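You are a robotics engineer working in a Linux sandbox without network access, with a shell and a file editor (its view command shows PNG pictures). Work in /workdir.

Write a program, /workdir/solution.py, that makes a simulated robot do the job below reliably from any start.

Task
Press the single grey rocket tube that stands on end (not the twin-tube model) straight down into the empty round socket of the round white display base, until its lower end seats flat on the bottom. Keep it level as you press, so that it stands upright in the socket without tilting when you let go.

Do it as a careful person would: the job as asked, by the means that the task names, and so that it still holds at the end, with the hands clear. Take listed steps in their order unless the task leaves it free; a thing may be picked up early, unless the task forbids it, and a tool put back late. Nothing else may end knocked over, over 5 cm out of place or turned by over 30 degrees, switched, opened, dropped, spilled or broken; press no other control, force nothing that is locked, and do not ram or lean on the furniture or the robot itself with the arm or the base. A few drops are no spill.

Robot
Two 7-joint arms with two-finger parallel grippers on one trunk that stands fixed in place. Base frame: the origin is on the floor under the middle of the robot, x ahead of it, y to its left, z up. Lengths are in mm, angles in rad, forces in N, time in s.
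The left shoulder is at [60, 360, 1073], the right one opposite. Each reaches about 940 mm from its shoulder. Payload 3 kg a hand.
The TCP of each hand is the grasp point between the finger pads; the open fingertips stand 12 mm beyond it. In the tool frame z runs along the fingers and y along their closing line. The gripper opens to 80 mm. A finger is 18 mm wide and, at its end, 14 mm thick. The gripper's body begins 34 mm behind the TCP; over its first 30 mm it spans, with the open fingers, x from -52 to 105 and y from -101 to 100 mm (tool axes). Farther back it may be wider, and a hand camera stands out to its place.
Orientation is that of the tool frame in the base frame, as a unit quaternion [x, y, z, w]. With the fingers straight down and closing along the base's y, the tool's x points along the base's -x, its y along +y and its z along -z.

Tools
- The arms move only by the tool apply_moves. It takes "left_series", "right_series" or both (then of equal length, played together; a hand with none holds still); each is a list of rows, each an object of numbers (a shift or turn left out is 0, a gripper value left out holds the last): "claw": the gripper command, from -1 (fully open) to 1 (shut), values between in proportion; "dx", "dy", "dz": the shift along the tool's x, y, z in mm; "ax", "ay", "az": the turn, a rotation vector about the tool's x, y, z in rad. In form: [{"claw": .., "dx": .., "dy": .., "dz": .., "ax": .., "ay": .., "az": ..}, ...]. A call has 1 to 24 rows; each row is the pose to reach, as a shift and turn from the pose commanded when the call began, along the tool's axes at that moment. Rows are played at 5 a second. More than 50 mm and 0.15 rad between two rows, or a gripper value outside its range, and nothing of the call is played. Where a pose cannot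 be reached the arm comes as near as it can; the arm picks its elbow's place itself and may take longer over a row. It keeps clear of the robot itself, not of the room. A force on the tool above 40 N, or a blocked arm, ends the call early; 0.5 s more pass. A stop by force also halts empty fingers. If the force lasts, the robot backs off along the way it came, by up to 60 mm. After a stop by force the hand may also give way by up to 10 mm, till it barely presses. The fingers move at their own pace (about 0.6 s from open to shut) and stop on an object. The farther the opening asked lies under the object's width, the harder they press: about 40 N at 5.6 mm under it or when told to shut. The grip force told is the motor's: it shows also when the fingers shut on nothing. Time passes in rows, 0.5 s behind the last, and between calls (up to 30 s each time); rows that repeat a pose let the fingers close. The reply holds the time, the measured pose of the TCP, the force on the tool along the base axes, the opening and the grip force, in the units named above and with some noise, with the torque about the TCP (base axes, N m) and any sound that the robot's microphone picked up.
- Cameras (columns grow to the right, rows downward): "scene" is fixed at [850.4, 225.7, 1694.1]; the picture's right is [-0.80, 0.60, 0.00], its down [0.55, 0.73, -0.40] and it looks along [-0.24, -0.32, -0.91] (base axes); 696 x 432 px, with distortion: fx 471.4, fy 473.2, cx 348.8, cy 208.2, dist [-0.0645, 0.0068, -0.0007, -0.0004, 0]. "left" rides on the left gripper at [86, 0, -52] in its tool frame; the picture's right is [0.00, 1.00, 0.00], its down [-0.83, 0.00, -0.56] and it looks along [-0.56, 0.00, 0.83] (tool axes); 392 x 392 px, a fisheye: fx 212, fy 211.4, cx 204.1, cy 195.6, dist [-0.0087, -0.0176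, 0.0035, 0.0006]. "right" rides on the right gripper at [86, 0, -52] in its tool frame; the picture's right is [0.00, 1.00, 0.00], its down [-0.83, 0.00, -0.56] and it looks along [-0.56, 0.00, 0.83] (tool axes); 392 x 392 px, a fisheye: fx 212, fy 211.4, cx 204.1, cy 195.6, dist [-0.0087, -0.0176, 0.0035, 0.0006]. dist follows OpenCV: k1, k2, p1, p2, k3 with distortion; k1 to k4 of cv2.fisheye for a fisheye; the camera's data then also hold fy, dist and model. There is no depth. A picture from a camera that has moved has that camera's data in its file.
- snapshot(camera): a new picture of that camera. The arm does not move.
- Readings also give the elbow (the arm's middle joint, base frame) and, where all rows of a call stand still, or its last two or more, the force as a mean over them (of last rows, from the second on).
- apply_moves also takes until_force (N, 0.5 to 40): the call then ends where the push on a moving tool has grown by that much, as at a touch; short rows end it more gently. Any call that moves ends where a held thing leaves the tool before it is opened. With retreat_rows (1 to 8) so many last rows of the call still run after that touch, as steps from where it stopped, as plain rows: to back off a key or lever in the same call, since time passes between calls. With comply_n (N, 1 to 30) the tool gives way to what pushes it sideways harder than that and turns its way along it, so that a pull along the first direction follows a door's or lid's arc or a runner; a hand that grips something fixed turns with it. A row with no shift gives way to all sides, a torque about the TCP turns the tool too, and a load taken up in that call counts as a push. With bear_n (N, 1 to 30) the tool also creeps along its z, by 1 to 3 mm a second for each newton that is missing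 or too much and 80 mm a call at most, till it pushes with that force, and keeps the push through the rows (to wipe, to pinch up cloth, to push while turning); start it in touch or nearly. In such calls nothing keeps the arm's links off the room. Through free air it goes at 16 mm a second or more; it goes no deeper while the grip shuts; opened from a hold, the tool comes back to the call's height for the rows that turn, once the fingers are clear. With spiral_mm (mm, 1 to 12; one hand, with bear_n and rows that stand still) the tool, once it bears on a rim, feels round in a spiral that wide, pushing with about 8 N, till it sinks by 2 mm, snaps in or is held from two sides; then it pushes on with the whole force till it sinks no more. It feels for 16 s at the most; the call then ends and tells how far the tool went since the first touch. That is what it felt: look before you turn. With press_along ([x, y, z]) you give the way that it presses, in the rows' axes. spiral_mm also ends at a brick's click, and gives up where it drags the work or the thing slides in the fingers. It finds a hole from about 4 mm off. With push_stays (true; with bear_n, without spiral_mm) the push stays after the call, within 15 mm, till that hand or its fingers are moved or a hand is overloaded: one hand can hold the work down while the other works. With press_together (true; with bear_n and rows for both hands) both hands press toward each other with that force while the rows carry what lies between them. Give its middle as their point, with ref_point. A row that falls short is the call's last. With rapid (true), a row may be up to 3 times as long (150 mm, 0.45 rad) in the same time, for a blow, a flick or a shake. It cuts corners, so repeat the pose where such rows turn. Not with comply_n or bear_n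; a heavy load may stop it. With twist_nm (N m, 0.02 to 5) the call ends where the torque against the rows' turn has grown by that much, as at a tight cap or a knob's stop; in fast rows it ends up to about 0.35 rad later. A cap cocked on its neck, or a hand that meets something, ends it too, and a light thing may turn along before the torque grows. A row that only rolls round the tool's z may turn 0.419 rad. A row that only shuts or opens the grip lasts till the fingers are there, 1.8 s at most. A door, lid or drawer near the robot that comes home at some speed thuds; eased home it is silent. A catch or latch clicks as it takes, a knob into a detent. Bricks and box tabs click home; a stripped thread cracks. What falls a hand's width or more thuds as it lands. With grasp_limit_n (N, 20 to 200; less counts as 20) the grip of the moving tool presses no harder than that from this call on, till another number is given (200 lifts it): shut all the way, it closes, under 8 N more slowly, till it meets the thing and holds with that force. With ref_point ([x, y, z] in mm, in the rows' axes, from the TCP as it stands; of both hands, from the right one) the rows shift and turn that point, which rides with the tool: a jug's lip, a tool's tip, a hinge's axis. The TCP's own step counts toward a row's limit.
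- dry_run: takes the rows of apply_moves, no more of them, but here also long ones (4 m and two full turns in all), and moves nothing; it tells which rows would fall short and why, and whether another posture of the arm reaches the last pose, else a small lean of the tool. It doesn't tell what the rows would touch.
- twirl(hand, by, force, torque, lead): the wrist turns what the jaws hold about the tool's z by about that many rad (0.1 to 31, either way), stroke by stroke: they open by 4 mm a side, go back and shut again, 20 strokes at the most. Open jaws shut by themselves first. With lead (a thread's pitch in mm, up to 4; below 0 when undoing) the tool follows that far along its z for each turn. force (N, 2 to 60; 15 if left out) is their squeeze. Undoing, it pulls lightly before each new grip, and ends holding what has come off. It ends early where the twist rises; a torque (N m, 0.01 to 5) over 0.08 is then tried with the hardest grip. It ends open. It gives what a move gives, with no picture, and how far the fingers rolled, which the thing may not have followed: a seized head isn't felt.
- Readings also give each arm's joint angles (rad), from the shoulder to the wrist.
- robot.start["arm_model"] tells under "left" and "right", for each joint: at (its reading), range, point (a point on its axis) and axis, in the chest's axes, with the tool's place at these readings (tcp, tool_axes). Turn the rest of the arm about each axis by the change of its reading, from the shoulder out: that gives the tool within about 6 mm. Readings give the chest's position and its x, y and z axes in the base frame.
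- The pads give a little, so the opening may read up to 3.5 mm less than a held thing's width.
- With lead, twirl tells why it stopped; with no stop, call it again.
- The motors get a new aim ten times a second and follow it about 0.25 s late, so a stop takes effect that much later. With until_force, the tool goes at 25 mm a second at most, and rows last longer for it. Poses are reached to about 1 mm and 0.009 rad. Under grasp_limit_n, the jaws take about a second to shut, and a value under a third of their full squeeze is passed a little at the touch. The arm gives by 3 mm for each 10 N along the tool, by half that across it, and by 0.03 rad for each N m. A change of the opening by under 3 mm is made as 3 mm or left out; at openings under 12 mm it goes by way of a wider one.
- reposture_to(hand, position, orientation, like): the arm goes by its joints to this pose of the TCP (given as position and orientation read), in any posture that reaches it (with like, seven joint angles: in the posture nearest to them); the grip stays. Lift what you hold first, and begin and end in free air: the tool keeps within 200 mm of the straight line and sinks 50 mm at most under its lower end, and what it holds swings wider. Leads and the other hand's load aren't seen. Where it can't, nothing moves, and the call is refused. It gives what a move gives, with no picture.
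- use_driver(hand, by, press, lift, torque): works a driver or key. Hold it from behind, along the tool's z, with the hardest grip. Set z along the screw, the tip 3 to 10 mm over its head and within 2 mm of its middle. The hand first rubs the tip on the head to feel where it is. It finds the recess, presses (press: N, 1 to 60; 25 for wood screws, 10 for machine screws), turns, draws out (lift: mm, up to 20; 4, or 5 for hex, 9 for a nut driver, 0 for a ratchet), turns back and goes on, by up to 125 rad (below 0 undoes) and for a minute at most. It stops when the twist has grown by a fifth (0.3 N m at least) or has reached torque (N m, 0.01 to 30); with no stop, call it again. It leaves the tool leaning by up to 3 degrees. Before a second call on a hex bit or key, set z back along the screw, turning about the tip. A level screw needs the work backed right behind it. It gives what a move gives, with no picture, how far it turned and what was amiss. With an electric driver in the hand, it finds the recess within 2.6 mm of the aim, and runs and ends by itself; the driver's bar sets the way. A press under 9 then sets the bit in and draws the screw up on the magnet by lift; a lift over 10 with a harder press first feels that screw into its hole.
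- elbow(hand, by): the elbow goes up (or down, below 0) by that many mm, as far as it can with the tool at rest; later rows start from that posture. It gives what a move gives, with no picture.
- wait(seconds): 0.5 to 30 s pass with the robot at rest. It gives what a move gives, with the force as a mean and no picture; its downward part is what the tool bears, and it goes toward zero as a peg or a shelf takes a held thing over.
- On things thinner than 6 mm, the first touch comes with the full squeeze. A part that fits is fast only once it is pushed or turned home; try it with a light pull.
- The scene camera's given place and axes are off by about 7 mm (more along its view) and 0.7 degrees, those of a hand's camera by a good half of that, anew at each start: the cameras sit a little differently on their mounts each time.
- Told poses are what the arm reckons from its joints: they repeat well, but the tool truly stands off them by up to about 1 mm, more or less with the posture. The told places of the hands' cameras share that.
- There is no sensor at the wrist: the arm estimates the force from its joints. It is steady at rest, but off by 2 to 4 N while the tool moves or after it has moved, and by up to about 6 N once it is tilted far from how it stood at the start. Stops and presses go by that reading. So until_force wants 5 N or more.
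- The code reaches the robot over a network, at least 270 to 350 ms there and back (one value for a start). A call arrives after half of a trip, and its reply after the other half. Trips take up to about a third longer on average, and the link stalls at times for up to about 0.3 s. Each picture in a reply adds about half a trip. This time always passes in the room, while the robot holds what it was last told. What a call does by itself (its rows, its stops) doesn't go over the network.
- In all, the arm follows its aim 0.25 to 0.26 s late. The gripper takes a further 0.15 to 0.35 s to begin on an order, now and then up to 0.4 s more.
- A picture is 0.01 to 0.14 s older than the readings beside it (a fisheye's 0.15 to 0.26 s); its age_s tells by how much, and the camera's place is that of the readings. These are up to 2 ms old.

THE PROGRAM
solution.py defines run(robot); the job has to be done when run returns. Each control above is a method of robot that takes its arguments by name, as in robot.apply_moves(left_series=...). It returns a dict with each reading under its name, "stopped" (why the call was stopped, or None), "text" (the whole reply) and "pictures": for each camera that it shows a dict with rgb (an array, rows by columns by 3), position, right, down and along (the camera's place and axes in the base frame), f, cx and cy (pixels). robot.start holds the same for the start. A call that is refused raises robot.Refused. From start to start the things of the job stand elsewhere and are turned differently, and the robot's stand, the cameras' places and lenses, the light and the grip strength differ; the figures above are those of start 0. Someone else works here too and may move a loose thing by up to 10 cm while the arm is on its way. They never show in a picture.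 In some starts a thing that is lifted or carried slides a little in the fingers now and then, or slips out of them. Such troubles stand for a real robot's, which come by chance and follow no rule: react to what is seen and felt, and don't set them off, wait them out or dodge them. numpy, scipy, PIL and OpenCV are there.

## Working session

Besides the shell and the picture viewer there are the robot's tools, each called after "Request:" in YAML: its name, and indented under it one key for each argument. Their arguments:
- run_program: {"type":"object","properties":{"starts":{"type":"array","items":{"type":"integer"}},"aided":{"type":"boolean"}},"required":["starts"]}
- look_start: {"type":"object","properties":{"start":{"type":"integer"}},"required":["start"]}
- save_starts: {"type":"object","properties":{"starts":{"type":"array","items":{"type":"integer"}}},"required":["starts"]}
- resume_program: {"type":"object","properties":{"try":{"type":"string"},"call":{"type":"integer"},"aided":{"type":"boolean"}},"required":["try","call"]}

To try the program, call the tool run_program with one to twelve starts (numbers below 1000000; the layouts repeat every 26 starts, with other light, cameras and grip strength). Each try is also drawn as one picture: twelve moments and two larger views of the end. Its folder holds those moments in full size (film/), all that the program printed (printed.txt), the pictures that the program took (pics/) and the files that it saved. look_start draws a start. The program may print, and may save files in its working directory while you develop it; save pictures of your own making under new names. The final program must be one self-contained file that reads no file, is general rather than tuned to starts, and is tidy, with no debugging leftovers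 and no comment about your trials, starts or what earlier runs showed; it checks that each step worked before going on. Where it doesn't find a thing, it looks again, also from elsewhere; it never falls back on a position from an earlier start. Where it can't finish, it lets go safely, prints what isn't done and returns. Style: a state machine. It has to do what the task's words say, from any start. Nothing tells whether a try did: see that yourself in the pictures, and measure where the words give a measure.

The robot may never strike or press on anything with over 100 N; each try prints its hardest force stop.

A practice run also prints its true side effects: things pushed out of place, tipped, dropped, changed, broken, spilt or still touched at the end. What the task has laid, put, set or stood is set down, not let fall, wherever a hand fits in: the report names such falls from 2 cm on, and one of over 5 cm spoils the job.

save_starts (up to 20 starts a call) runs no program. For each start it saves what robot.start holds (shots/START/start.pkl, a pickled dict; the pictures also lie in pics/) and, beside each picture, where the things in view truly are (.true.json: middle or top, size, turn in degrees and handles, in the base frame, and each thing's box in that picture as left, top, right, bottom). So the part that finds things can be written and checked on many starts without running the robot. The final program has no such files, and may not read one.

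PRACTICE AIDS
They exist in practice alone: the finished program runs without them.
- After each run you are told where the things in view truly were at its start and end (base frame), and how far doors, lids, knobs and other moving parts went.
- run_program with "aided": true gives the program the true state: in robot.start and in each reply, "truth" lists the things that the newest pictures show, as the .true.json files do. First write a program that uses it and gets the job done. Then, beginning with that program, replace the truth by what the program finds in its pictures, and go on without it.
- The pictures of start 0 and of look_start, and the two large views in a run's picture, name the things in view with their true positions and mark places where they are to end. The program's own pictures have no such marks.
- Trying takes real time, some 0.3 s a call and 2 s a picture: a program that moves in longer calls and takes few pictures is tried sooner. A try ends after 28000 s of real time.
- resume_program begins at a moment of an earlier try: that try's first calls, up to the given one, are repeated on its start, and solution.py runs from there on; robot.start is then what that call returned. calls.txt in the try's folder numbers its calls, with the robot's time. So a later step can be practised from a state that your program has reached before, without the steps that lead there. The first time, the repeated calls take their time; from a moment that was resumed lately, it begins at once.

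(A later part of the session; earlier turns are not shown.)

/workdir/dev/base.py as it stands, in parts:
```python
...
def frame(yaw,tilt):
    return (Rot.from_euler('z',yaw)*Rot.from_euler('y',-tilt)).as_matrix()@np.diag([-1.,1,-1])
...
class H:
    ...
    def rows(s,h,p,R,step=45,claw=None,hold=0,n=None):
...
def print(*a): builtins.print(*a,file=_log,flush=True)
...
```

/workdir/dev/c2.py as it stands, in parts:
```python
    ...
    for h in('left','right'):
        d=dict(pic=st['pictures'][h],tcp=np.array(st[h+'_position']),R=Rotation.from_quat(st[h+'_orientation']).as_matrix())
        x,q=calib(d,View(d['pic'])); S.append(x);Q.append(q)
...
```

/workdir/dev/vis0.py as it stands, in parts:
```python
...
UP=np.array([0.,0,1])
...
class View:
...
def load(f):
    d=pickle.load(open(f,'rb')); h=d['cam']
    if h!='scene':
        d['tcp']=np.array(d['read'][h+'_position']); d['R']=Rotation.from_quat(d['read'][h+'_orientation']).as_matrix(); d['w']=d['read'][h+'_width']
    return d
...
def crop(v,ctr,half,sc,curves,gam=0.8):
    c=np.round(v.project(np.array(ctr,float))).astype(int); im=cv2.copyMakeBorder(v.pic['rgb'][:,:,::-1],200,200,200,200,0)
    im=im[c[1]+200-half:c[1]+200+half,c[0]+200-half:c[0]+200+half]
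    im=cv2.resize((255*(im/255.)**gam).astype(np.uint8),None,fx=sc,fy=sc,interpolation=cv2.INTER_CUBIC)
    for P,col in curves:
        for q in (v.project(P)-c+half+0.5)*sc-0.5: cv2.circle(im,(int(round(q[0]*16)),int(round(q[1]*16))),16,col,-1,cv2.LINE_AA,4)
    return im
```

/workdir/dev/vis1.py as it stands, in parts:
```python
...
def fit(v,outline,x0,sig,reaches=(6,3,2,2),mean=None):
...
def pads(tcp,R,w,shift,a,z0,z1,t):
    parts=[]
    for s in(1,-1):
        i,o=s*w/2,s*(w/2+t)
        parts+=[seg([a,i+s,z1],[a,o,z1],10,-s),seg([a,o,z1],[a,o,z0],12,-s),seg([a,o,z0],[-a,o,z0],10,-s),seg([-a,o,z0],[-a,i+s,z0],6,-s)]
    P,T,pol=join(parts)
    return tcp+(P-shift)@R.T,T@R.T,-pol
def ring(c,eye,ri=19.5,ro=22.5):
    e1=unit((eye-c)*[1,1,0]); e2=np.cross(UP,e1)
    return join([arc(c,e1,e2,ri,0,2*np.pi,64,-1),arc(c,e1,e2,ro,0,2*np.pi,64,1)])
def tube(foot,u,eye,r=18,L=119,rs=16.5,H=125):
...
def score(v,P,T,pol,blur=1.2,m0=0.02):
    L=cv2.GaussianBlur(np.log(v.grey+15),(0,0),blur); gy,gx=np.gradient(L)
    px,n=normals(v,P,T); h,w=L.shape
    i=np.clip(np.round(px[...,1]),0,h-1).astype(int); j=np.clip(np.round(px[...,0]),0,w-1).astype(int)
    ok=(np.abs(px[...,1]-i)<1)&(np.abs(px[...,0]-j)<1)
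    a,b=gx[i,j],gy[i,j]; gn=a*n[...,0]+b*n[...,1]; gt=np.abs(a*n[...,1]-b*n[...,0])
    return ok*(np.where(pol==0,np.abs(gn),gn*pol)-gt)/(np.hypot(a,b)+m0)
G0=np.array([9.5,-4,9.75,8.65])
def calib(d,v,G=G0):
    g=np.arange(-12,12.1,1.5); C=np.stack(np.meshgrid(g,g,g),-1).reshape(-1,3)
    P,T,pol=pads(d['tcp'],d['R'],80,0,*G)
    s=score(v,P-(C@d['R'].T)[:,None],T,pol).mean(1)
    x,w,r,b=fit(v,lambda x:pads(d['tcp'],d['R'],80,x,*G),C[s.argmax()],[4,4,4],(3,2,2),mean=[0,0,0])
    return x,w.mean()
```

```bash
cd /workdir/dev; cat > c3.py <<'E'
from vis1 import *
np.set_printoptions(precision=2,suppress=True,linewidth=220)
RS=sorted(glob.glob('../runs/006_start*'))
DD=[{t:load(sorted(glob.glob(f'{r}/s*_*t_{t}.pkl'))[-1]) for t in('A','B','D','done','near','held','over','in','lift')} for r in RS]
G=G0.copy(); GT=np.array([18,118,16.5,124.]); GR=np.array([19.5,22.5])
for it in range(4):
    SH=[np.mean([calib(D[t],View(D[t]['pic']),G)[0] for t in('A','B','D')],0) for D in DD]
    E=[];gt=[];gr=[];RR=[];RG=[]
    for D,sh in zip(DD,SH):
        d=D['near']; v=View(d['pic'],d['R']@sh); S0=np.array(d['truth']['display base socket']['top'])+[0,0,12]
        x,w,r,b=fit(v,lambda x:ring(x,v.origin,*GR),S0,[5,5,5],(5,3,2,2)); e=[d['R'].T@(x-S0)]; RG.append(r)
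        y,*_=fit(v,lambda y:ring(y[:3],v.origin,*y[3:]),np.r_[x[:2],820,GR],[5,5,.01,1,1],(3,2,2)); gr.append(y[3:])
        for t in 'BD':
            d=D[t]; v=View(d['pic'],d['R']@sh); T0=np.array(d['truth']['rocket core stage']['centre'])*[1,1,0]+[0,0,800]
            x,w,r,b=fit(v,lambda x:tube(x,UP,v.origin,*GT),T0,[5,5,5],(5,3,2,2)); e.append(d['R'].T@(x-T0))
            y,*_=fit(v,lambda y:tube(y[:3],UP,v.origin,*y[3:]),np.r_[x[:2],800,GT],[5,5,.01,1,3,1,3],(3,2,2)); gt.append(y[3:])
        RR.append(r); E.append(e)
    E=np.array(E); bias=E.mean((0,1)); print(G,'bias',E.mean(0).ravel(),'sd',E.std(0).ravel(),'\n  ',np.median(gr,0),np.median(gt[0::2],0),np.median(gt[1::2],0))
    gs=[]
    for D,sh in zip(DD,SH):
        d=D['B']; v=View(d['pic'])
        gs.append(fit(v,lambda y:pads(d['tcp'],d['R'],80,(sh-bias*[1,0,1]),*y),G+[0,-bias[2],-bias[2],0],[2,2,2,2],(4,3,2))[0])
    G=np.median(gs,0)
    if it>=1: GR=np.median(gr,0); GT=np.median(gt,0)
m=np.median(RR,0); print(m[:40],m[40:80],m[80:104],m[104:128],m[128:],sep='\n'); m=np.median(RG,0); print(m[:64:2],m[64::2],sep='\n')
T=[]
for D,sh in list(zip(DD,SH))[:5]:
    d=D['lift']; v=View(d['pic'],d['R']@sh); T0=np.array(d['truth']['rocket core stage']['centre'])-[0,0,62.5]
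    x,w,r,b=fit(v,lambda x:tube(x,UP,v.origin,*GT),T0,[5,5,5],(5,3,2,2)); P=tube(x,UP,v.origin,*GT)[0]
    T.append(np.vstack([crop(v,x+[0,0,z],52,3,[(P,(0,0,255))],0.8) for z in(8,122)]))
cv2.imwrite('../pics/m.png',np.hstack(T))
E
python3 c3.py
```

```text
[ 9.5  -4.    9.75  8.65] bias [-0.49 -0.95  2.87 -0.84 -0.24  1.29 -0.97 -0.11  0.96] sd [0.57 0.42 0.59 0.61 0.66 0.65 0.5  0.56 0.37] 
   [19.01 22.29] [ 17.68 117.62  16.49 124.37] [ 17.83 118.01  16.41 124.04]
[ 9.62 -5.29  8.48  9.03] bias [ 0.19 -0.98  1.23 -0.16 -0.24 -0.4  -0.28 -0.11 -0.73] sd [0.56 0.42 0.6  0.61 0.65 0.63 0.5  0.56 0.36] 
   [19.16 22.47] [ 17.78 118.34  16.5  125.11] [ 17.99 119.06  16.45 125.03]
[ 9.61 -5.28  8.52  9.04] bias [ 0.41 -0.15 -0.49 -0.11 -0.16  0.34 -0.18 -0.05 -0.17] sd [0.53 0.39 0.6  0.59 0.64 0.56 0.48 0.52 0.34] 
   [19.15 22.46] [ 17.78 118.33  16.47 125.11] [ 17.99 119.06  16.42 125.25]
[ 9.6  -5.2   8.58  8.98] bias [ 0.31 -0.13 -0.39 -0.22 -0.16  0.48 -0.29 -0.06 -0.03] sd [0.54 0.39 0.59 0.59 0.64 0.55 0.48 0.52 0.34] 
   [19.15 22.46] [ 17.78 118.3   16.45 125.08] [ 17.99 119.02  16.47 125.22]
[-1.07 -1.13 -0.95 -0.71 -0.46 -0.46 -0.37 -0.17 -0.06 -0.15 -0.04  0.14  0.21  0.11  0.11  0.12  0.31  0.03  0.09  0.06  0.24  0.37  0.85  0.67  0.54  0.47  0.1   0.15 -0.    0.11  0.31  0.2   0.16 -0.04  0.11  0.01
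 -0.1  -0.04 -0.12 -0.3 ]
[ 1.09  1.07  0.67  0.33  0.4   0.33  0.39  0.02 -0.05 -0.06 -0.01 -0.05 -0.01 -0.03 -0.03 -0.12 -0.08  0.03  0.06  0.12 -0.17 -0.01 -0.48 -0.78  0.56  0.51  0.19  0.07 -0.1  -0.06 -0.06 -0.    0.08 -0.13 -0.11  0.14
  0.02  0.12  0.42  0.57]
[-0.76 -0.3  -0.22 -0.07  0.05  0.1   0.14  0.18  0.15  0.14  0.1   0.07  0.04  0.08  0.02  0.01 -0.03 -0.1  -0.09 -0.23 -0.31 -0.38 -0.54 -0.79]
[ 0.32  0.02 -0.05 -0.16 -1.3  -0.21 -0.09 -0.1  -0.21 -0.28 -0.11 -0.05  0.02 -0.12 -0.23 -0.19 -0.12 -0.05 -0.53 -0.32  0.01 -0.04  0.08  0.35]
[1.45 0.93 0.5  0.43 0.35 0.95 1.54 1.42 0.33 1.74 1.   0.5  0.55 0.57 0.69 0.77]
[-0.   -0.03 -0.04 -0.03 -0.01 -0.02 -0.03 -0.05  0.01  0.06  0.08  0.03  0.05 -0.01  0.01 -0.03 -0.04 -0.05 -0.05 -0.07 -0.03 -0.04 -0.01  0.04 -0.01 -0.06 -0.    0.07  0.05  0.05 -0.03 -0.09]
[ 0.08 -0.01  0.04  0.   -0.03 -0.16  0.11  0.04  0.04  0.15  0.41  0.57  0.86  1.18  1.04  1.05  1.14  1.29  0.9   0.64  0.57  0.24  0.02  0.03 -0.06 -0.32 -0.26  0.07  0.05  0.11  0.08  0.01]
```

View /workdir/pics/m.png

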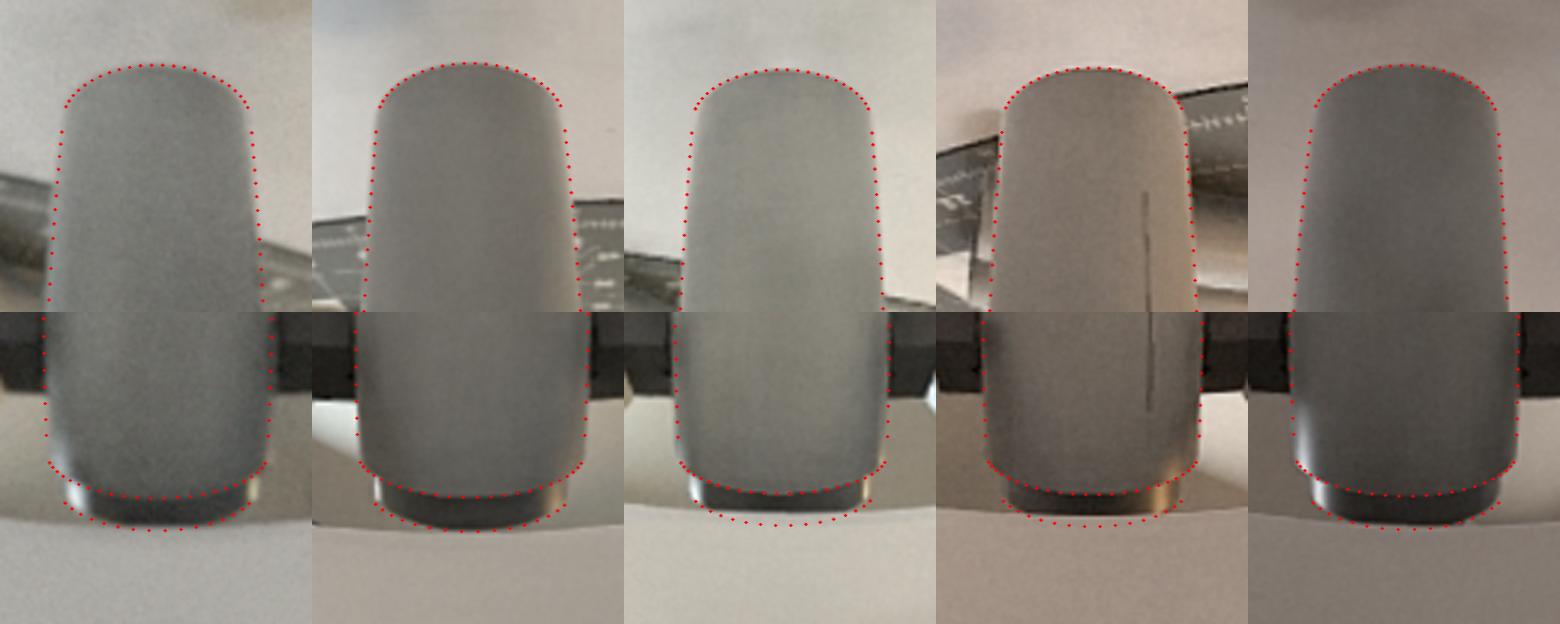

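```bash
cd /workdir/dev; cat > p1_head.py <<'E'
"""Press the standing rocket tube into the socket of the round display base.

The tube and the base are found by matching their outlines in the pictures.
One hand takes the tube near its top with the gentlest grip, leaning by 45
degrees so that its camera sees the tube's whole length, carries it in short
stages, measures the socket from close by, and presses the tube in.

Lengths are in mm, angles in rad, forces in N; places are in the base frame.
"""

import math
from dataclasses import dataclass
from enum import Enum, auto

import cv2
import numpy as np
from scipy import ndimage
from scipy.spatial.transform import Rotation

UP = np.array([0.0, 0.0, 1.0])
FLAT = np.array([1.0, 1.0, 0.0])

# The bench, and the part of it that is searched.
BENCH_Z = 800.0
SEARCH_X = (450.0, 1020.0)
SEARCH_Y = (-520.0, 560.0)

# The tube: tapered at its foot, with a short spigot above its shoulder.
TUBE_R = 18.0
TUBE_FOOT_R = 17.5
TUBE_TAPER = 22.0
TUBE_SHOULDER = 119.0
TUBE_LENGTH = 125.0
SPIGOT_R = 16.5

# The base: a disc with a raised ring, the socket, off its middle.
DISC_R = 50.0
DISC_HEIGHT = 8.0
RIM_HEIGHT = 20.0
RIM_INNER_R = 19.2
RIM_OUTER_R = 22.5
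SOCKET_OFFSET = 22.0
SOCKET_DEPTH = RIM_HEIGHT - DISC_HEIGHT

# The dark finger pads as the hand camera sees them, in tool axes.
PAD_HALF_WIDTH = 9.6
PAD_THICKNESS = 9.0
PAD_REAR_Z = -5.25
PAD_TIP_Z = 8.55

E
cat > p2_vision.py <<'E'

def unit(v):
    return v / np.maximum(np.linalg.norm(v, axis=-1, keepdims=True), 1e-9)


def flat_distance(a, b):
    return float(np.linalg.norm((a - b)[:2]))


def grid(*axes):
    """All combinations of the given values, one to a row."""
    return np.stack(np.meshgrid(*axes, indexing="ij"), -1).reshape(-1, len(axes))


def span(half, step):
    n = int(half / step)
    return np.arange(-n, n + 1) * step


# ---------------------------------------------------------------- outlines


@dataclass
class Outline:
    """Points on a thing's edges, for one pose or (leading axes) for many.

    sign is 1 where the picture is brighter to the left of the tangent, -1
    where it is darker there, and 0 where it may be either.
    """

    points: np.ndarray
    tangents: np.ndarray
    sign: np.ndarray
    part: np.ndarray

    @staticmethod
    def piece(part, points, tangents, sign=0):
        n = points.shape[-2]
        return Outline(points, np.broadcast_to(tangents, points.shape),
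                       np.full(n, sign), np.full(n, part))

    @staticmethod
    def join(pieces):
        return Outline(np.concatenate([p.points for p in pieces], -2),
                       np.concatenate([p.tangents for p in pieces], -2),
                       np.concatenate([p.sign for p in pieces]),
                       np.concatenate([p.part for p in pieces]))


def shares(n):
    return ((np.arange(n) + 0.5) / n)[:, None]


def facing(centre, axis, eye):
    """Axes across a round thing, the first toward the eye, and the eye's distance."""
    across = eye - centre
    across = across - axis * (across * axis).sum(-1, keepdims=True)
    near = unit(across)
    return near, np.cross(axis, near), np.linalg.norm(across, axis=-1, keepdims=True)


def arc(part, centre, near, side, radius, half_angle, n, sign=0):
    a = half_angle * (2 * shares(n) - 1)
    return Outline.piece(part, centre + radius * (np.cos(a) * near + np.sin(a) * side),
                         np.cos(a) * side - np.sin(a) * near, sign)


def circle(part, centre, radius, n, sign=0):
    x, y, _ = np.eye(3)
    return arc(part, centre[..., None, :], x, y, radius, math.pi, n, sign)


def rim_outline(rim, n=64):
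    return Outline.join([circle("inner", rim, RIM_INNER_R, n, -1),
                         circle("outer", rim, RIM_OUTER_R, n, 1)])


def disc_outline(centre, n=48):
    return circle("disc", centre + (DISC_HEIGHT - 1) * UP, DISC_R - 0.5, n)


def tube_outline(foot, axis, eye, n=32, hidden=0.0):
    """The tube's sides and ends; its lowest `hidden` mm are left out."""
    foot = foot[..., None, :]
    axis = np.broadcast_to(axis[..., None, :], foot.shape)
    near, side, distance = facing(foot, axis, eye)
    graze = np.arccos(np.minimum(TUBE_R / distance, 0.99))
    height = hidden + (TUBE_SHOULDER - hidden) * shares(n)
    radius = np.interp(height, [0, TUBE_TAPER], [TUBE_FOOT_R, TUBE_R])
    pieces = [
        Outline.piece(part, foot + height * axis
                      + radius * (np.cos(graze) * near + s * np.sin(graze) * side), axis)
        for part, s in (("side_a", 1), ("side_b", -1))]
    pieces.append(arc("shoulder", foot + TUBE_SHOULDER * axis, near, side,
                      TUBE_R, 0.85 * graze, 3 * n // 4))
    if not hidden:
        pieces.append(arc("foot", foot, near, side, TUBE_FOOT_R, 0.85 * graze, 3 * n // 4))
    return Outline.join(pieces)


def pad_outline(tcp, axes, width):
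    """The edges of both finger pads that face the hand camera."""
    a, rear, tip = PAD_HALF_WIDTH, PAD_REAR_Z, PAD_TIP_Z
    pieces = []
    for s in (1, -1):
        inner, outer = s * (width / 2 + 1), s * (width / 2 + PAD_THICKNESS)
        corners = np.array([[a, inner, tip], [a, outer, tip], [a, outer, rear],
                            [-a, outer, rear], [-a, inner, rear]]) @ axes.T
        for p, q, n in zip(corners, corners[1:], (10, 12, 10, 6)):
            points = tcp[..., None, :] + p + (q - p) * (0.08 + 0.84 * shares(n))
            pieces.append(Outline.piece("pad", points, unit(q - p), s))
    return Outline.join(pieces)


# ---------------------------------------------------------------- pictures


class View:
    """A picture with its camera; matches outlines against its edges."""

    def __init__(self, picture, shift=0.0):
        self.picture = picture
        self.eye = np.asarray(picture["position"], float) + shift
        self.axes = np.array([picture[k] for k in ("right", "down", "along")], float)
        self.grey = cv2.GaussianBlur(picture["rgb"].astype(np.float32).mean(2), (0, 0), 0.6)
        self._slopes = {}

    def project(self, points):
        pic = self.picture
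        x, y, z = np.moveaxis((points - self.eye) @ self.axes.T, -1, 0)
        k = pic.get("dist", np.zeros(5))
        if pic.get("model") == "fisheye":
            r = np.hypot(x, y) + 1e-9
            t = np.arctan2(r, z)
            q = t * t
            gain = t * (1 + q * (k[0] + q * (k[1] + q * (k[2] + q * k[3])))) / r
            u, v = x * gain, y * gain
        else:
            x, y = x / z, y / z
            q = x * x + y * y
            gain = 1 + q * (k[0] + q * (k[1] + q * k[4]))
            u = x * gain + 2 * k[2] * x * y + k[3] * (q + 2 * x * x)
            v = y * gain + 2 * k[3] * x * y + k[2] * (q + 2 * y * y)
        return np.stack([pic["f"] * u + pic["cx"], pic.get("fy", pic["f"]) * v + pic["cy"]], -1)

    def trace(self, outline):
        """Pixels, edge normals and visibility of an outline's points."""
        pixels = self.project(outline.points)
        along = unit(self.project(outline.points + 0.2 * outline.tangents) - pixels)
        size = np.array(self.grey.shape[::-1])
        inside = ((pixels > 1) & (pixels < size - 2)).all(-1)
        return pixels, np.stack([along[..., 1], -along[..., 0]], -1), inside

    def agreement(self, outline, blur):
        """For each point, from -1 to 1: how well an edge runs along the outline."""
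        if blur not in self._slopes:
            self._slopes[blur] = np.gradient(cv2.GaussianBlur(np.log(self.grey + 15), (0, 0), blur))
        pixels, normal, inside = self.trace(outline)
        col, row = np.moveaxis(np.round(pixels * inside[..., None]).astype(int), -1, 0)
        gy, gx = (g[row, col] for g in self._slopes[blur])
        across = gx * normal[..., 0] + gy * normal[..., 1]
        across = np.where(outline.sign == 0, np.abs(across), across * outline.sign)
        along = np.abs(gx * normal[..., 1] - gy * normal[..., 0])
        return inside * (across - along) / (np.hypot(gx, gy) + 0.02 / blur)

    def edges(self, outline, reach):
        """The strongest edge within `reach` pixels of each point, its normal and weight."""
        pixels, normal, inside = self.trace(outline)
        offsets = span(reach + 1, 0.5)
        line = pixels[:, None] + offsets[:, None] * normal[:, None]
        along = (normal[:, ::-1] * [-1, 1])[:, None]
        profile = np.mean([ndimage.map_coordinates(self.grey, (line + k * along).T[::-1],
                                                   order=1, mode="nearest").T
                           for k in (-1, 0, 1)], 0)
        slope, offsets = profile[:, 2:] - profile[:, :-2], offsets[1:-1]
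        sign = outline.sign[:, None]
        slope = np.where(sign == 0, np.abs(slope), slope * sign)
        best = 1 + np.argmax(slope[:, 1:-1] * (1 - 0.3 * (offsets[1:-1] / reach) ** 2), 1)
        a, b, c = (slope[np.arange(len(best)), best + k] for k in (-1, 0, 1))
        shift = offsets[best] + 0.5 * np.clip(0.5 * (a - c) / np.minimum(a - 2 * b + c, -1e-3), -1, 1)
        is_peak = inside & (b > 0) & (b >= 0.98 * np.maximum(a, c))
        return pixels + shift[:, None] * normal, normal, is_peak * b * b / (b * b + 16)

    def fit(self, outline_of, start, sigma, expected=None, reaches=(5, 3, 2, 2)):
        """Move an outline onto the edges, held near `expected` by `sigma`.

        Returns the parameters and, for each part, the share of it that lies on edges.
        """
        x, sigma = np.array(start, float), np.array(sigma, float)
        expected = x.copy() if expected is None else expected
        eye = np.eye(len(x))
        for reach in reaches:
            outline = outline_of(x)
            targets, normal, strength = self.edges(outline, reach)
            moved = self.project(outline_of(x + 0.01 * np.vstack([0 * x, eye * sigma])).points)
            misses = ((moved - targets) * normal).sum(-1)
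            miss, slope = misses[0], (misses[1:] - misses[0]).T / 0.01
            step = np.zeros(len(x))
            for scale in np.geomspace(reach, max(0.5, reach / 6), 8):
                weight = 2 * strength / (1 + ((miss + slope @ step) / scale) ** 2) ** 2
                step = -np.linalg.solve(slope.T @ (slope * weight[:, None]) + eye,
                                        slope.T @ (weight * miss) + (x - expected) / sigma)
            x += step * sigma
        support = strength * (np.abs(miss + slope @ step) < 1.0)
        return x, {part: float(support[outline.part == part].mean()) for part in set(outline.part)}


def in_chunks(score, rows, size=4000):
    return np.concatenate([score(rows[i:i + size]) for i in range(0, len(rows), size)])

E
cat > t1.py <<'E'
exec(open('p1_head.py').read()+open('p2_vision.py').read())
import pickle,json,time,sys
STEP=2.5
xs=np.arange(*SEARCH_X,STEP); ys=np.arange(*SEARCH_Y,STEP); C=grid(xs,ys,[BENCH_Z]); sh=(len(xs),len(ys))
def maps(v):
    top=in_chunks(lambda c:v.agreement(Outline.join([circle('t',c+125*UP,16,20),circle('t',c+119*UP,18.5,20)]),0.8).mean(-1),C).reshape(sh)
    tub=in_chunks(lambda c:v.agreement(tube_outline(c,UP,v.eye,12),1.0).mean(-1),C).reshape(sh)
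    rim=in_chunks(lambda c:v.agreement(rim_outline(c+20*UP,20),0.6).mean(-1),C).reshape(sh)
    disc=in_chunks(lambda c:v.agreement(disc_outline(c,32),1.0).mean(-1),C).reshape(sh)
    return dict(top=top,tub=tub,rim=rim,disc=disc)
out={}
for s in range(40):
    st=pickle.load(open(f'../shots/{s}/start.pkl','rb')); t0=time.time()
    t={x['name']:x for x in json.load(open(f'../shots/{s}/pics/000_scene.true.json'))['things']}
    out[s]=dict(T=t['rocket core stage']['centre'],S=t['display base socket']['top'],B=t['display base']['centre'],scene=maps(View(st['pictures']['scene'])))
print(time.time()-t0)
pickle.dump((out,C,sh),open('maps.pkl','wb'))
E
cat > t2.py <<'E'
import pickle,numpy as np
from scipy import ndimage
np.set_printoptions(precision=2,suppress=True,linewidth=220)
out,C,sh=pickle.load(open('maps.pkl','rb'))
y,x=np.mgrid[-11:12,-11:12]; ann=np.abs(np.hypot(x,y)*2.5-22)<2.5
def ev(name,f,key):
    R=[]
    for s,o in out.items():
        m=f(o['scene']).ravel(); d=np.linalg.norm(C[:,:2]-o[key][:2],axis=1)
        i=np.where(d<22,m,-9).argmax(); j=np.where(d>45,m,-9).argmax(); R.append([m[i],m[j],d[i],*C[j,:2],s])
    R=np.array(R); g=R[:,0]-R[:,1]; k=np.argsort(g)[:3]
    print(name,'true',np.percentile(R[:,0],[0,10,50]),'false',np.percentile(R[:,1],[50,90,100]),'err',np.percentile(R[:,2],[50,100]),'worst',g[k],R[k,3:].astype(int).tolist())
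ev('top',lambda m:m['top'],'T'); ev('tub',lambda m:m['tub'],'T'); ev('both',lambda m:.65*m['top']+.35*m['tub'],'T')
ev('rim',lambda m:m['rim'],'S'); ev('disc',lambda m:m['disc'],'B'); ev('base',lambda m:.5*m['rim']+.5*ndimage.maximum_filter(m['disc'],footprint=ann),'S')
E
python3 t1.py && python3 t2.py
```

```text
2.9182963371276855
top true [0.39 0.47 0.55] false [0.67 0.71 0.72] err [ 8.44 21.71] worst [-0.27 -0.23 -0.22] [[712, -112, 31], [780, -62, 32], [742, -130, 1]]
tub true [0.32 0.33 0.43] false [0.48 0.61 0.7 ] err [ 9.78 21.71] worst [-0.32 -0.32 -0.3 ] [[767, -42, 13], [922, 235, 32], [760, -107, 6]]
both true [0.38 0.44 0.5 ] false [0.53 0.58 0.62] err [ 8.62 21.71] worst [-0.2  -0.13 -0.12] [[712, -112, 31], [772, -122, 38], [785, -150, 12]]
rim true [-0.06  0.38  0.48] false [0.05 0.07 0.09] err [ 8.34 19.85] worst [-0.09  0.24  0.28] [[650, 292, 15], [912, 515, 30], [905, 237, 22]]
disc true [0.43 0.49 0.56] false [0.31 0.39 0.44] err [ 7.91 20.  ] worst [0.02 0.08 0.08] [[645, -340, 29], [530, -497, 26], [637, -450, 18]]
base true [0.17 0.45 0.52] false [0.2  0.26 0.28] err [ 8.34 19.85] worst [-0.08  0.22  0.22] [[757, -170, 15], [675, -120, 22], [667, -325, 29]]
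```

```bash
cd /workdir/dev; cat > p3_find.py <<'E'

# ---------------------------------------------------------------- finding things


def camera_offset(picture, tcp, axes, width):
    """How far a hand camera sits off its told place (tool axes), judged by the pads."""
    view = View(picture)

    def pads(offset):
        return pad_outline(tcp - offset @ axes.T, axes, width)

    offsets = grid(*[span(14, 1.5)] * 3)
    best = offsets[np.argmax(in_chunks(lambda o: view.agreement(pads(o), 1.2).mean(-1), offsets))]
    offset, support = view.fit(pads, best, [4, 4, 4], np.zeros(3), (3, 2, 2))
    return offset, support["pad"]

E
cat > t1.py <<'E'
exec(open('p1_head.py').read()+open('p2_vision.py').read()+open('p3_find.py').read())
import pickle,json,time,sys
out,C,sh=pickle.load(open('maps.pkl','rb'))
def maps(v):
    def f(c):
        o=tube_outline(c,UP,v.eye,12); a=v.agreement(o,1.0)
        return np.stack([a[:,o.part==k].mean(1) for k in('side_a','side_b','shoulder','foot')],1)
    tub=in_chunks(f,C).reshape(sh+(4,)).astype(np.float32)
    rim=in_chunks(lambda c:v.agreement(rim_outline(c+20*UP,20),0.6).mean(-1),C).reshape(sh)
    disc=in_chunks(lambda c:v.agreement(disc_outline(c,32),1.0).mean(-1),C).reshape(sh)
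    return dict(tub=tub,rim=rim,disc=disc)
for s in range(40):
    st=pickle.load(open(f'../shots/{s}/start.pkl','rb')); t0=time.time()
    for h in('left','right'):
        R=Rotation.from_quat(st[h+'_orientation']).as_matrix()
        o,q=camera_offset(st['pictures'][h],np.array(st[h+'_position']),R,st[h+'_width'])
        out[s][h]=maps(View(st['pictures'][h],R@o))
pickle.dump((out,C,sh),open('maps2.pkl','wb'))
E
cat > t2.py <<'E'
import pickle,numpy as np
from scipy import ndimage
np.set_printoptions(precision=2,suppress=True,linewidth=220)
out,C,sh=pickle.load(open('maps2.pkl','rb'))
y,x=np.mgrid[-11:12,-11:12]; ann=np.abs(np.hypot(x,y)*2.5-22)<2.5
def ev(name,f,key):
    R=[]
    for s,o in out.items():
        m=f(o).ravel(); d=np.linalg.norm(C[:,:2]-o[key][:2],axis=1)
        i=np.where(d<30,m,-9).argmax(); j=np.where(d>55,m,-9).argmax(); R.append([m[i],m[j],d[i],*C[j,:2],s])
    R=np.array(R); g=R[:,0]-R[:,1]; k=np.argsort(g)[:4]
    print(name,'true',np.percentile(R[:,0],[0,10,50]),'false',np.percentile(R[:,1],[50,90,100]),'err',np.percentile(R[:,2],[50,100]),'worst',g[k],R[k,3:].astype(int).tolist())
base=lambda m:.5*m['rim']+.5*ndimage.maximum_filter(m['disc'],footprint=ann)
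tub=lambda m:.6*m['tub'][...,:2].min(-1)+.2*m['tub'][...,2:].sum(-1)
dil=lambda m,k:ndimage.maximum_filter(m,k)
for h in('left','right'):
    ev('tube '+h,lambda o:tub(o[h]),'T'); ev('base '+h,lambda o:base(o[h]),'S')
ev('base scene',lambda o:base(o['scene']),'S')
ev('base all',lambda o:dil(base(o['scene']),19)+dil(base(o['left']),5)+dil(base(o['right']),5),'S')
ev('tube hands',lambda o:dil(tub(o['left']),5)+dil(tub(o['right']),5),'T')
ev('tube all',lambda o:dil(.65*o['scene']['top']+.35*o['scene']['tub'],19)+dil(tub(o['left']),5)+dil(tub(o['right']),5),'T')
E
python3 t1.py && python3 t2.py
```

```text
tube left true [0.23 0.35 0.56] false [0.33 0.43 0.58] err [ 3.2  24.82] worst [-0.26 -0.1  -0.07 -0.  ] [[502, 177, 12], [535, 157, 31], [987, 220, 11], [900, 120, 26]]
base left true [0.13 0.16 0.2 ] false [0.16 0.21 0.23] err [ 5.67 14.5 ] worst [-0.06 -0.05 -0.03 -0.03] [[887, 87, 3], [990, -390, 36], [977, -390, 18], [980, -385, 32]]
tube right true [0.15 0.23 0.53] false [0.37 0.53 0.64] err [ 5.   12.78] worst [-0.42 -0.31 -0.21 -0.16] [[565, -187, 28], [467, -202, 2], [522, -157, 39], [967, -505, 22]]
base right true [0.05 0.26 0.33] false [0.16 0.24 0.26] err [ 3.   23.88] worst [-0.13  0.04  0.06  0.07] [[540, -5, 15], [1005, 375, 5], [1000, 415, 2], [1002, 327, 1]]
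base scene true [0.41 0.46 0.52] false [0.15 0.2  0.25] err [ 8.34 24.5 ] worst [0.22 0.24 0.26 0.27] [[667, -325, 29], [842, 482, 30], [615, -437, 18], [720, -17, 16]]
base all true [0.82 0.92 1.07] false [0.42 0.48 0.51] err [5.39 8.75] worst [0.4  0.45 0.5  0.52] [[760, -155, 15], [742, -150, 6], [710, -167, 0], [885, -52, 18]]
tube hands true [0.6  0.71 0.99] false [0.45 0.58 0.64] err [ 8.42 13.2 ] worst [0.04 0.11 0.13 0.18] [[507, 172, 12], [530, 152, 31], [565, -192, 28], [960, 257, 26]]
tube all true [1.01 1.17 1.48] false [0.85 0.95 0.99] err [ 8.42 13.2 ] worst [0.15 0.22 0.23 0.25] [[712, -110, 31], [762, -155, 12], [765, -100, 6], [760, -145, 38]]
```

```bash
cd /workdir/dev; python3 - <<'E'
s=open('p2_vision.py').read()
old=s[s.index("def tube_outline"):s.index("def pad_outline")]
new='''def tube_outline(foot, axis, eye, n=32, hidden=0.0, dark=0):
    """The tube's sides and ends, less its lowest `hidden` mm; `dark` if on a light ground."""
    foot = foot[..., None, :]
    axis = np.broadcast_to(axis[..., None, :], foot.shape)
    near, side, distance = facing(foot, axis, eye)
    graze = np.arccos(np.minimum(TUBE_R / distance, 0.99))
    height = hidden + (TUBE_SHOULDER - hidden) * shares(n)
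    radius = np.interp(height, [0, TUBE_TAPER], [TUBE_FOOT_R, TUBE_R])
    pieces = [
        Outline.piece(part, foot + height * axis
                      + radius * (np.cos(graze) * near + s * np.sin(graze) * side), axis, -s * dark)
        for part, s in (("side_a", 1), ("side_b", -1))]
    pieces.append(arc("shoulder", foot + TUBE_SHOULDER * axis, near, side,
                      TUBE_R, 0.85 * graze, 3 * n // 4))
    if not hidden:
        pieces.append(arc("foot", foot, near, side, TUBE_FOOT_R, 0.85 * graze, 3 * n // 4, -dark))
    return Outline.join(pieces)


'''
s=s.replace(old,new)
s+='''
def peaks(rows, scores, apart, count):
    """The best rows, each at least `apart` from the better ones."""
    scores, best = scores.copy(), []
    while len(best) < count and np.isfinite(scores.max()):
        best.append(rows[np.argmax(scores)])
        scores[np.linalg.norm(rows - best[-1], axis=1) < apart] = -np.inf
    return best

'''
open('p2_vision.py','w').write(s)
E
cat >> p3_find.py <<'E'

@dataclass
class Tube:
    foot: np.ndarray
    axis: np.ndarray

    @property
    def top(self):
        return self.foot + TUBE_LENGTH * self.axis

    @property
    def lean(self):
        return math.acos(min(1.0, self.axis[2]))


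@dataclass
class Base:
    rim: np.ndarray    # middle of the socket's mouth
    disc: np.ndarray   # middle of the disc's underside


def tube_score(view, feet, axes, blur, hidden=0.0, dark=1):
    """How well tubes at these poses match the picture; both sides have to show."""
    outline = tube_outline(feet, axes, view.eye, 12, hidden, dark)
    agreement = view.agreement(outline, blur)
    part = {name: agreement[:, outline.part == name].mean(1) for name in set(outline.part)}
    ends = np.mean([part[name] for name in ("foot", "shoulder") if name in part], 0)
    return 0.6 * np.minimum(part["side_a"], part["side_b"]) + 0.4 * ends


def tube_quality(support):
    ends = [support[name] for name in ("foot", "shoulder") if name in support]
    return min(support["side_a"], support["side_b"], float(np.mean(ends)))


def places_around(view, centre, radius, heights):
    """Places about two pixels apart round `centre`, at these heights above it."""
    step = np.linalg.norm(centre - view.eye) / 100
    return centre + grid(span(radius, step), span(radius, step), heights)


def find_standing_tube(view, near, radius, heights=(0.0,), hidden=0.0):
    """The upright tube within `radius` of `near` in a hand camera's picture, or None."""
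    feet = places_around(view, near, radius, heights)
    scores = in_chunks(lambda f: tube_score(view, f, UP, 1.5, hidden), feet)
    fits = [view.fit(lambda f: tube_outline(f, UP, view.eye, hidden=hidden), foot, [8, 8, 2])
            for foot in peaks(feet, scores, 8, 4)]
    foot, support = max(fits, key=lambda fit: sum(fit[1].values()))
    DBG.append((tube_quality(support),support))
    return Tube(foot, UP) if tube_quality(support) > 0.35 else None


def track_tube(view, last, outward, hidden=0.0):
    """The held tube, which may have slid or swung since it was at `last`, or None."""
    across = np.cross(last.axis, outward)
    moves = np.array([unit(np.cross(across, last.axis)), unit(across), last.axis])

    def poses(x):
        """x: shift of the gripped end (out, across, up), and of the foot against it."""
        axis = unit(last.axis - x[..., 3:] @ moves[:2] / TUBE_LENGTH)
        return last.top + x[..., :3] @ moves - TUBE_LENGTH * axis, axis

    def fit(start, sigma):
        return view.fit(lambda x: tube_outline(*poses(x), view.eye, hidden=hidden),
                        start, sigma, np.zeros(5))

    x, support = fit(np.zeros(5), [0.3, 1, 3, 3, 3])
    DBG.append((min(support.values()),support))
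    if min(support.values()) < 0.45:
        rows = grid(span(6, 3), span(2, 2), np.arange(-32, 13, 2), span(24, 4), span(24, 2))
        scores = in_chunks(lambda x: tube_score(view, *poses(x), 2.5, hidden, 0), rows)
        fits = [fit(start, [3, 2, 30, 15, 15]) for start in peaks(rows, scores, 5, 8)]
        x, support = max(fits + [(x, support)], key=lambda fit: sum(fit[1].values()))
        DBG.append((tube_quality(support),support))
    return Tube(*poses(x)) if tube_quality(support) > 0.35 else None


def find_rim(view, near, radius):
    """The socket's mouth within `radius` of `near` in a hand camera's picture, or None."""
    rims = places_around(view, near, radius, [0.0])
    scores = in_chunks(lambda r: view.agreement(rim_outline(r, 20), 1.0).mean(-1), rims)
    fits = [view.fit(rim_outline, rim, [8, 8, 1], reaches=(3, 2, 2))
            for rim in peaks(rims, scores, 8, 3)]
    rim, support = max(fits, key=lambda fit: sum(fit[1].values()))
    DBG.append((support['inner'],support))
    return rim if support["inner"] > 0.75 and support["outer"] > 0.15 else None


def find_disc(views, rim):
    """The middle of the disc that carries this socket."""
    turns = np.linspace(0, 2 * math.pi, 90, endpoint=False)
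    discs = rim - RIM_HEIGHT * UP + SOCKET_OFFSET * np.c_[np.cos(turns), np.sin(turns), 0 * turns]
    return discs[np.argmax(sum(v.agreement(disc_outline(discs), 1.2).mean(-1) for v in views))]

E
cat > t3.py <<'E'
exec(open('p1_head.py').read()+open('p2_vision.py').read()+open('p3_find.py').read())
import glob,time
from vis0 import load
np.set_printoptions(precision=2,suppress=True,linewidth=220)
DBG=[];St={}
def add(k,*v): St.setdefault(k,[]).append(np.hstack(v))
for r in sorted(glob.glob('../runs/00[56]_start*')):
    off=None; held=None
    for f in sorted(glob.glob(r+'/s*.pkl')):
        d=load(f); tag=f[:-4].split('_')[-1]
        if d['cam']=='scene': continue
        if off is None: off,q=camera_offset(d['pic'],d['tcp'],d['R'],d['w'])
        v=View(d['pic'],d['R']@off); t=d['truth']['rocket core stage']; c=np.array(t['centre']); F=c-62.5*UP
        out=unit(d['R'][:,2]*FLAT); B=np.array([out,np.cross(UP,out),UP]); S=np.array(d['truth']['display base socket']['top'])+12*UP
        t0=time.time()
        if tag in('A','B','C','D','held','done'):
            F[2]=t['foot_top_z'][0]
            x=find_standing_tube(v,F+[5,-7,0],130 if tag=='A' else 25,hidden=22*(tag=='done'))
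            add('tube '+tag,B@(x.foot-F) if x else [99]*3,DBG[-1][0],time.time()-t0)
            if tag=='A':
                for dy in(-170,170): x=find_standing_tube(v,F+[0,dy,0],130); add('notube',0,0,0,-DBG[-1][0],0)
            if tag=='held': held=Tube((x.foot-d['tcp'])@d['R'],x.axis@d['R'])
        if tag in('lift','near','over','slid','down','in'):
            n=len(DBG)
            x=track_tube(v,Tube(d['tcp']+d['R']@held.foot,d['R']@held.axis),out,22*(tag=='in')); e=B@((x.foot+x.top)/2-c) if x else [99]*3
            if len(DBG)-n>1: print(f[-26:],np.round(e,1),x and round(math.degrees(x.lean),1),t['tilt'],round(DBG[n][0],2),round(DBG[-1][0],2),round(time.time()-t0,1))
            else: add('track '+tag,e,DBG[-1][0],math.degrees(x.lean))
            if x and tag!='slid': held=Tube((x.foot-d['tcp'])@d['R'],x.axis@d['R'])
        if tag=='near' and '006' in r:
            x=find_rim(v,S+[9,9,0],130); add('rim',B@(x-S) if x is not None else [99]*3,DBG[-1][0],DBG[-1][1]['outer'])
            if x is not None: add('disc',find_disc([v],x)-d['truth']['display base']['centre'],0,0)
            x=find_rim(v,S+out*170,130); add('norim',0,0,0,-DBG[-1][0],0)
for k,a in St.items():
    a=np.array(a); print(k,len(a),'mean',a[:,:3].mean(0),'sd',a[:,:3].std(0),'max',np.abs(a[:,:3]).max(0),'q',np.sort(a[:,3])[:3],np.percentile(a[:,4],[0,50,100]))
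E
python3 t3.py
```

```text
_start1/s07_right_lift.pkl [99 99 99] None 1 0.09 0.33 1.1
_start1/s08_right_near.pkl [ 0.3 -0.2  6.3] 0.8 1 0.07 0.44 1.2
_start1/s10_right_over.pkl [-0.6 -0.3  0.1] 1.6 1 0.08 0.57 1.2
_start12/s05_left_lift.pkl [-1.9  0.3 -1. ] 1.4 1 0.03 0.6 1.2
_start12/s14_left_lift.pkl [ 0.1 -0.2 -1. ] 0.5 0 0.05 0.8 1.2
start15/s06_right_near.pkl [-0.6 -0.7  0.6] 5.3 4 0.02 0.62 1.1
start15/s08_right_down.pkl [ 0.2 -0.7  1.6] 8.6 8 0.29 0.65 1.1
_start9/s05_right_lift.pkl [-2.  -1.  -1.7] 1.9 1 0.1 0.69 1.3
_start9/s06_right_slid.pkl [-1.9 -1.  -1.8] 1.5 1 0.44 0.66 1.2
_start9/s07_right_down.pkl [-0.9 -1.2 -1.4] 1.0 1 0.43 0.58 1.1
_start9/s15_right_near.pkl [-2.1 -1.4 -1.4] 9.7 9 0.01 0.7 1.2
_start9/s17_right_down.pkl [-1.6 -1.  -1.5] 5.7 7 0.43 0.63 1.2
tube A 21 mean [21.44 18.42 17.9 ] sd [37.82 39.1  39.39] max [99. 99. 99.] q [0.09 0.19 0.21] [0.1  0.1  0.12]
notube 42 mean [0. 0. 0.] sd [0. 0. 0.] max [0. 0. 0.] q [-0.38 -0.25 -0.24] [0. 0. 0.]
tube B 21 mean [ 0.49 -0.43 -0.57] sd [0.63 0.89 0.78] max [1.52 2.18 1.77] q [0.51 0.58 0.6 ] [0.02 0.02 0.02]
tube C 4 mean [ 0.51  0.11 -0.05] sd [0.27 0.74 0.74] max [0.82 1.12 1.09] q [0.44 0.64 0.75] [0.02 0.03 0.03]
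tube D 21 mean [-0.01 -0.2  -0.01] sd [0.34 0.83 0.7 ] max [0.71 1.39 1.31] q [0.43 0.47 0.47] [0.03 0.03 0.04]
tube held 21 mean [ 0.01 -0.06  0.05] sd [0.42 0.85 0.72] max [1.11 1.85 1.46] q [0.44 0.48 0.52] [0.03 0.03 0.04]
track lift 17 mean [-0.05 -0.18 -0.11] sd [0.42 0.66 0.77] max [0.8  1.31 1.65] q [0.56 0.59 0.68] [0.04 0.32 0.97]
track near 15 mean [-0.07  0.1   0.05] sd [0.33 0.62 0.71] max [0.66 1.29 1.52] q [0.6  0.62 0.62] [0.13 0.37 0.69]
track over 15 mean [-0.18  0.18  0.04] sd [0.41 0.67 0.72] max [0.79 1.63 1.55] q [0.6  0.65 0.65] [0.06 0.32 0.98]
track in 16 mean [-0.16  0.11 -0.33] sd [0.48 0.77 0.75] max [1.47 1.93 1.72] q [0.59 0.63 0.68] [0.05 0.39 3.15]
tube done 16 mean [ 2.14 -0.02  3.13] sd [1.48 0.84 3.29] max [5.11 1.51 7.05] q [0.55 0.57 0.61] [0.02 0.02 0.02]
rim 14 mean [-0.38 -0.51  0.06] sd [0.49 0.71 0.63] max [1.39 1.89 1.42] q [0.97 0.97 0.97] [0.54 0.62 0.82]
disc 14 mean [-0.19 -0.48 -9.94] sd [0.57 1.33 0.63] max [ 1.61  2.72 10.61] q [0. 0. 0.] [0. 0. 0.]
norim 14 mean [0. 0. 0.] sd [0. 0. 0.] max [0. 0. 0.] q [-0.43 -0.07 -0.05] [0. 0. 0.]
track slid 4 mean [-1.19 -0.49 -0.66] sd [0.9  0.61 0.81] max [2.12 1.39 1.42] q [0.56 0.56 0.56] [0.53 3.42 9.75]
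track down 2 mean [-0.05 -0.38 -0.84] sd [0.01 0.04 0.01] max [0.06 0.42 0.85] q [0.64 0.71] [0.18 0.49 0.8 ]
```

```bash
cd /workdir/dev; cat > t4.py <<'E'
exec(open('p1_head.py').read()+open('p2_vision.py').read()+open('p3_find.py').read())
import glob
from vis0 import load,crop
DBG=[];T=[]
for f in sorted(glob.glob('../runs/00[56]_start*/s*t_A.pkl')):
    d=load(f); off,q=camera_offset(d['pic'],d['tcp'],d['R'],d['w']); v=View(d['pic'],d['R']@off); F=np.array(d['truth']['rocket core stage']['centre'])*FLAT+800*UP
    x=find_standing_tube(v,F+[5,-7,0],130); q=DBG[-1]
    if q[0]<0.4:
        x=find_standing_tube(v,F,5); print(f[-26:],{k:round(a,2) for k,a in q[1].items()},{k:round(a,2) for k,a in DBG[-1][1].items()})
        v.pic=v.picture; T.append(crop(v,F+65*UP,66,2,[(tube_outline(F,UP,v.eye,8).points,(0,0,255))]))
T=T[:5]; T+=[T[0]*0]*(5-len(T)); U=[]
for f in('005_start1/s07_right_lift','006_start9/s05_right_lift','006_start9/s15_right_near','006_start15/s08_right_down','006_start12/s05_left_lift'):
    U.append(cv2.resize(load('../runs/'+f+'.pkl')['pic']['rgb'][15:345,40:370,::-1],(264,264),interpolation=cv2.INTER_AREA))
cv2.imwrite('../pics/m.png',np.vstack([np.hstack(T),np.hstack(U)]))
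E
python3 t4.py
```

```text
006_start1/s01_right_A.pkl {np.str_('side_b'): 0.51, np.str_('side_a'): 0.36, np.str_('foot'): 0.19, np.str_('shoulder'): 0.85} {np.str_('side_b'): 0.62, np.str_('side_a'): 0.46, np.str_('foot'): 0.94, np.str_('shoulder'): 0.63}
006_start10/s01_left_A.pkl {np.str_('side_b'): 0.33, np.str_('side_a'): 0.62, np.str_('foot'): 0.45, np.str_('shoulder'): 0.31} {np.str_('side_b'): 0.86, np.str_('side_a'): 0.63, np.str_('foot'): 0.96, np.str_('shoulder'): 0.58}
006_start12/s01_left_A.pkl {np.str_('side_b'): 0.51, np.str_('side_a'): 0.09, np.str_('foot'): 0.17, np.str_('shoulder'): 0.87} {np.str_('side_b'): 0.81, np.str_('side_a'): 0.81, np.str_('foot'): 0.97, np.str_('shoulder'): 0.69}
006_start12/s10_left_A.pkl {np.str_('side_b'): 0.5, np.str_('side_a'): 0.52, np.str_('foot'): 0.13, np.str_('shoulder'): 0.31} {np.str_('side_b'): 0.81, np.str_('side_a'): 0.84, np.str_('foot'): 0.97, np.str_('shoulder'): 0.55}
006_start12/s19_left_A.pkl {np.str_('side_b'): 0.64, np.str_('side_a'): 0.02, np.str_('foot'): 0.21, np.str_('shoulder'): 0.66} {np.str_('side_b'): 0.84, np.str_('side_a'): 0.88, np.str_('foot'): 0.97, np.str_('shoulder'): 0.49}
```

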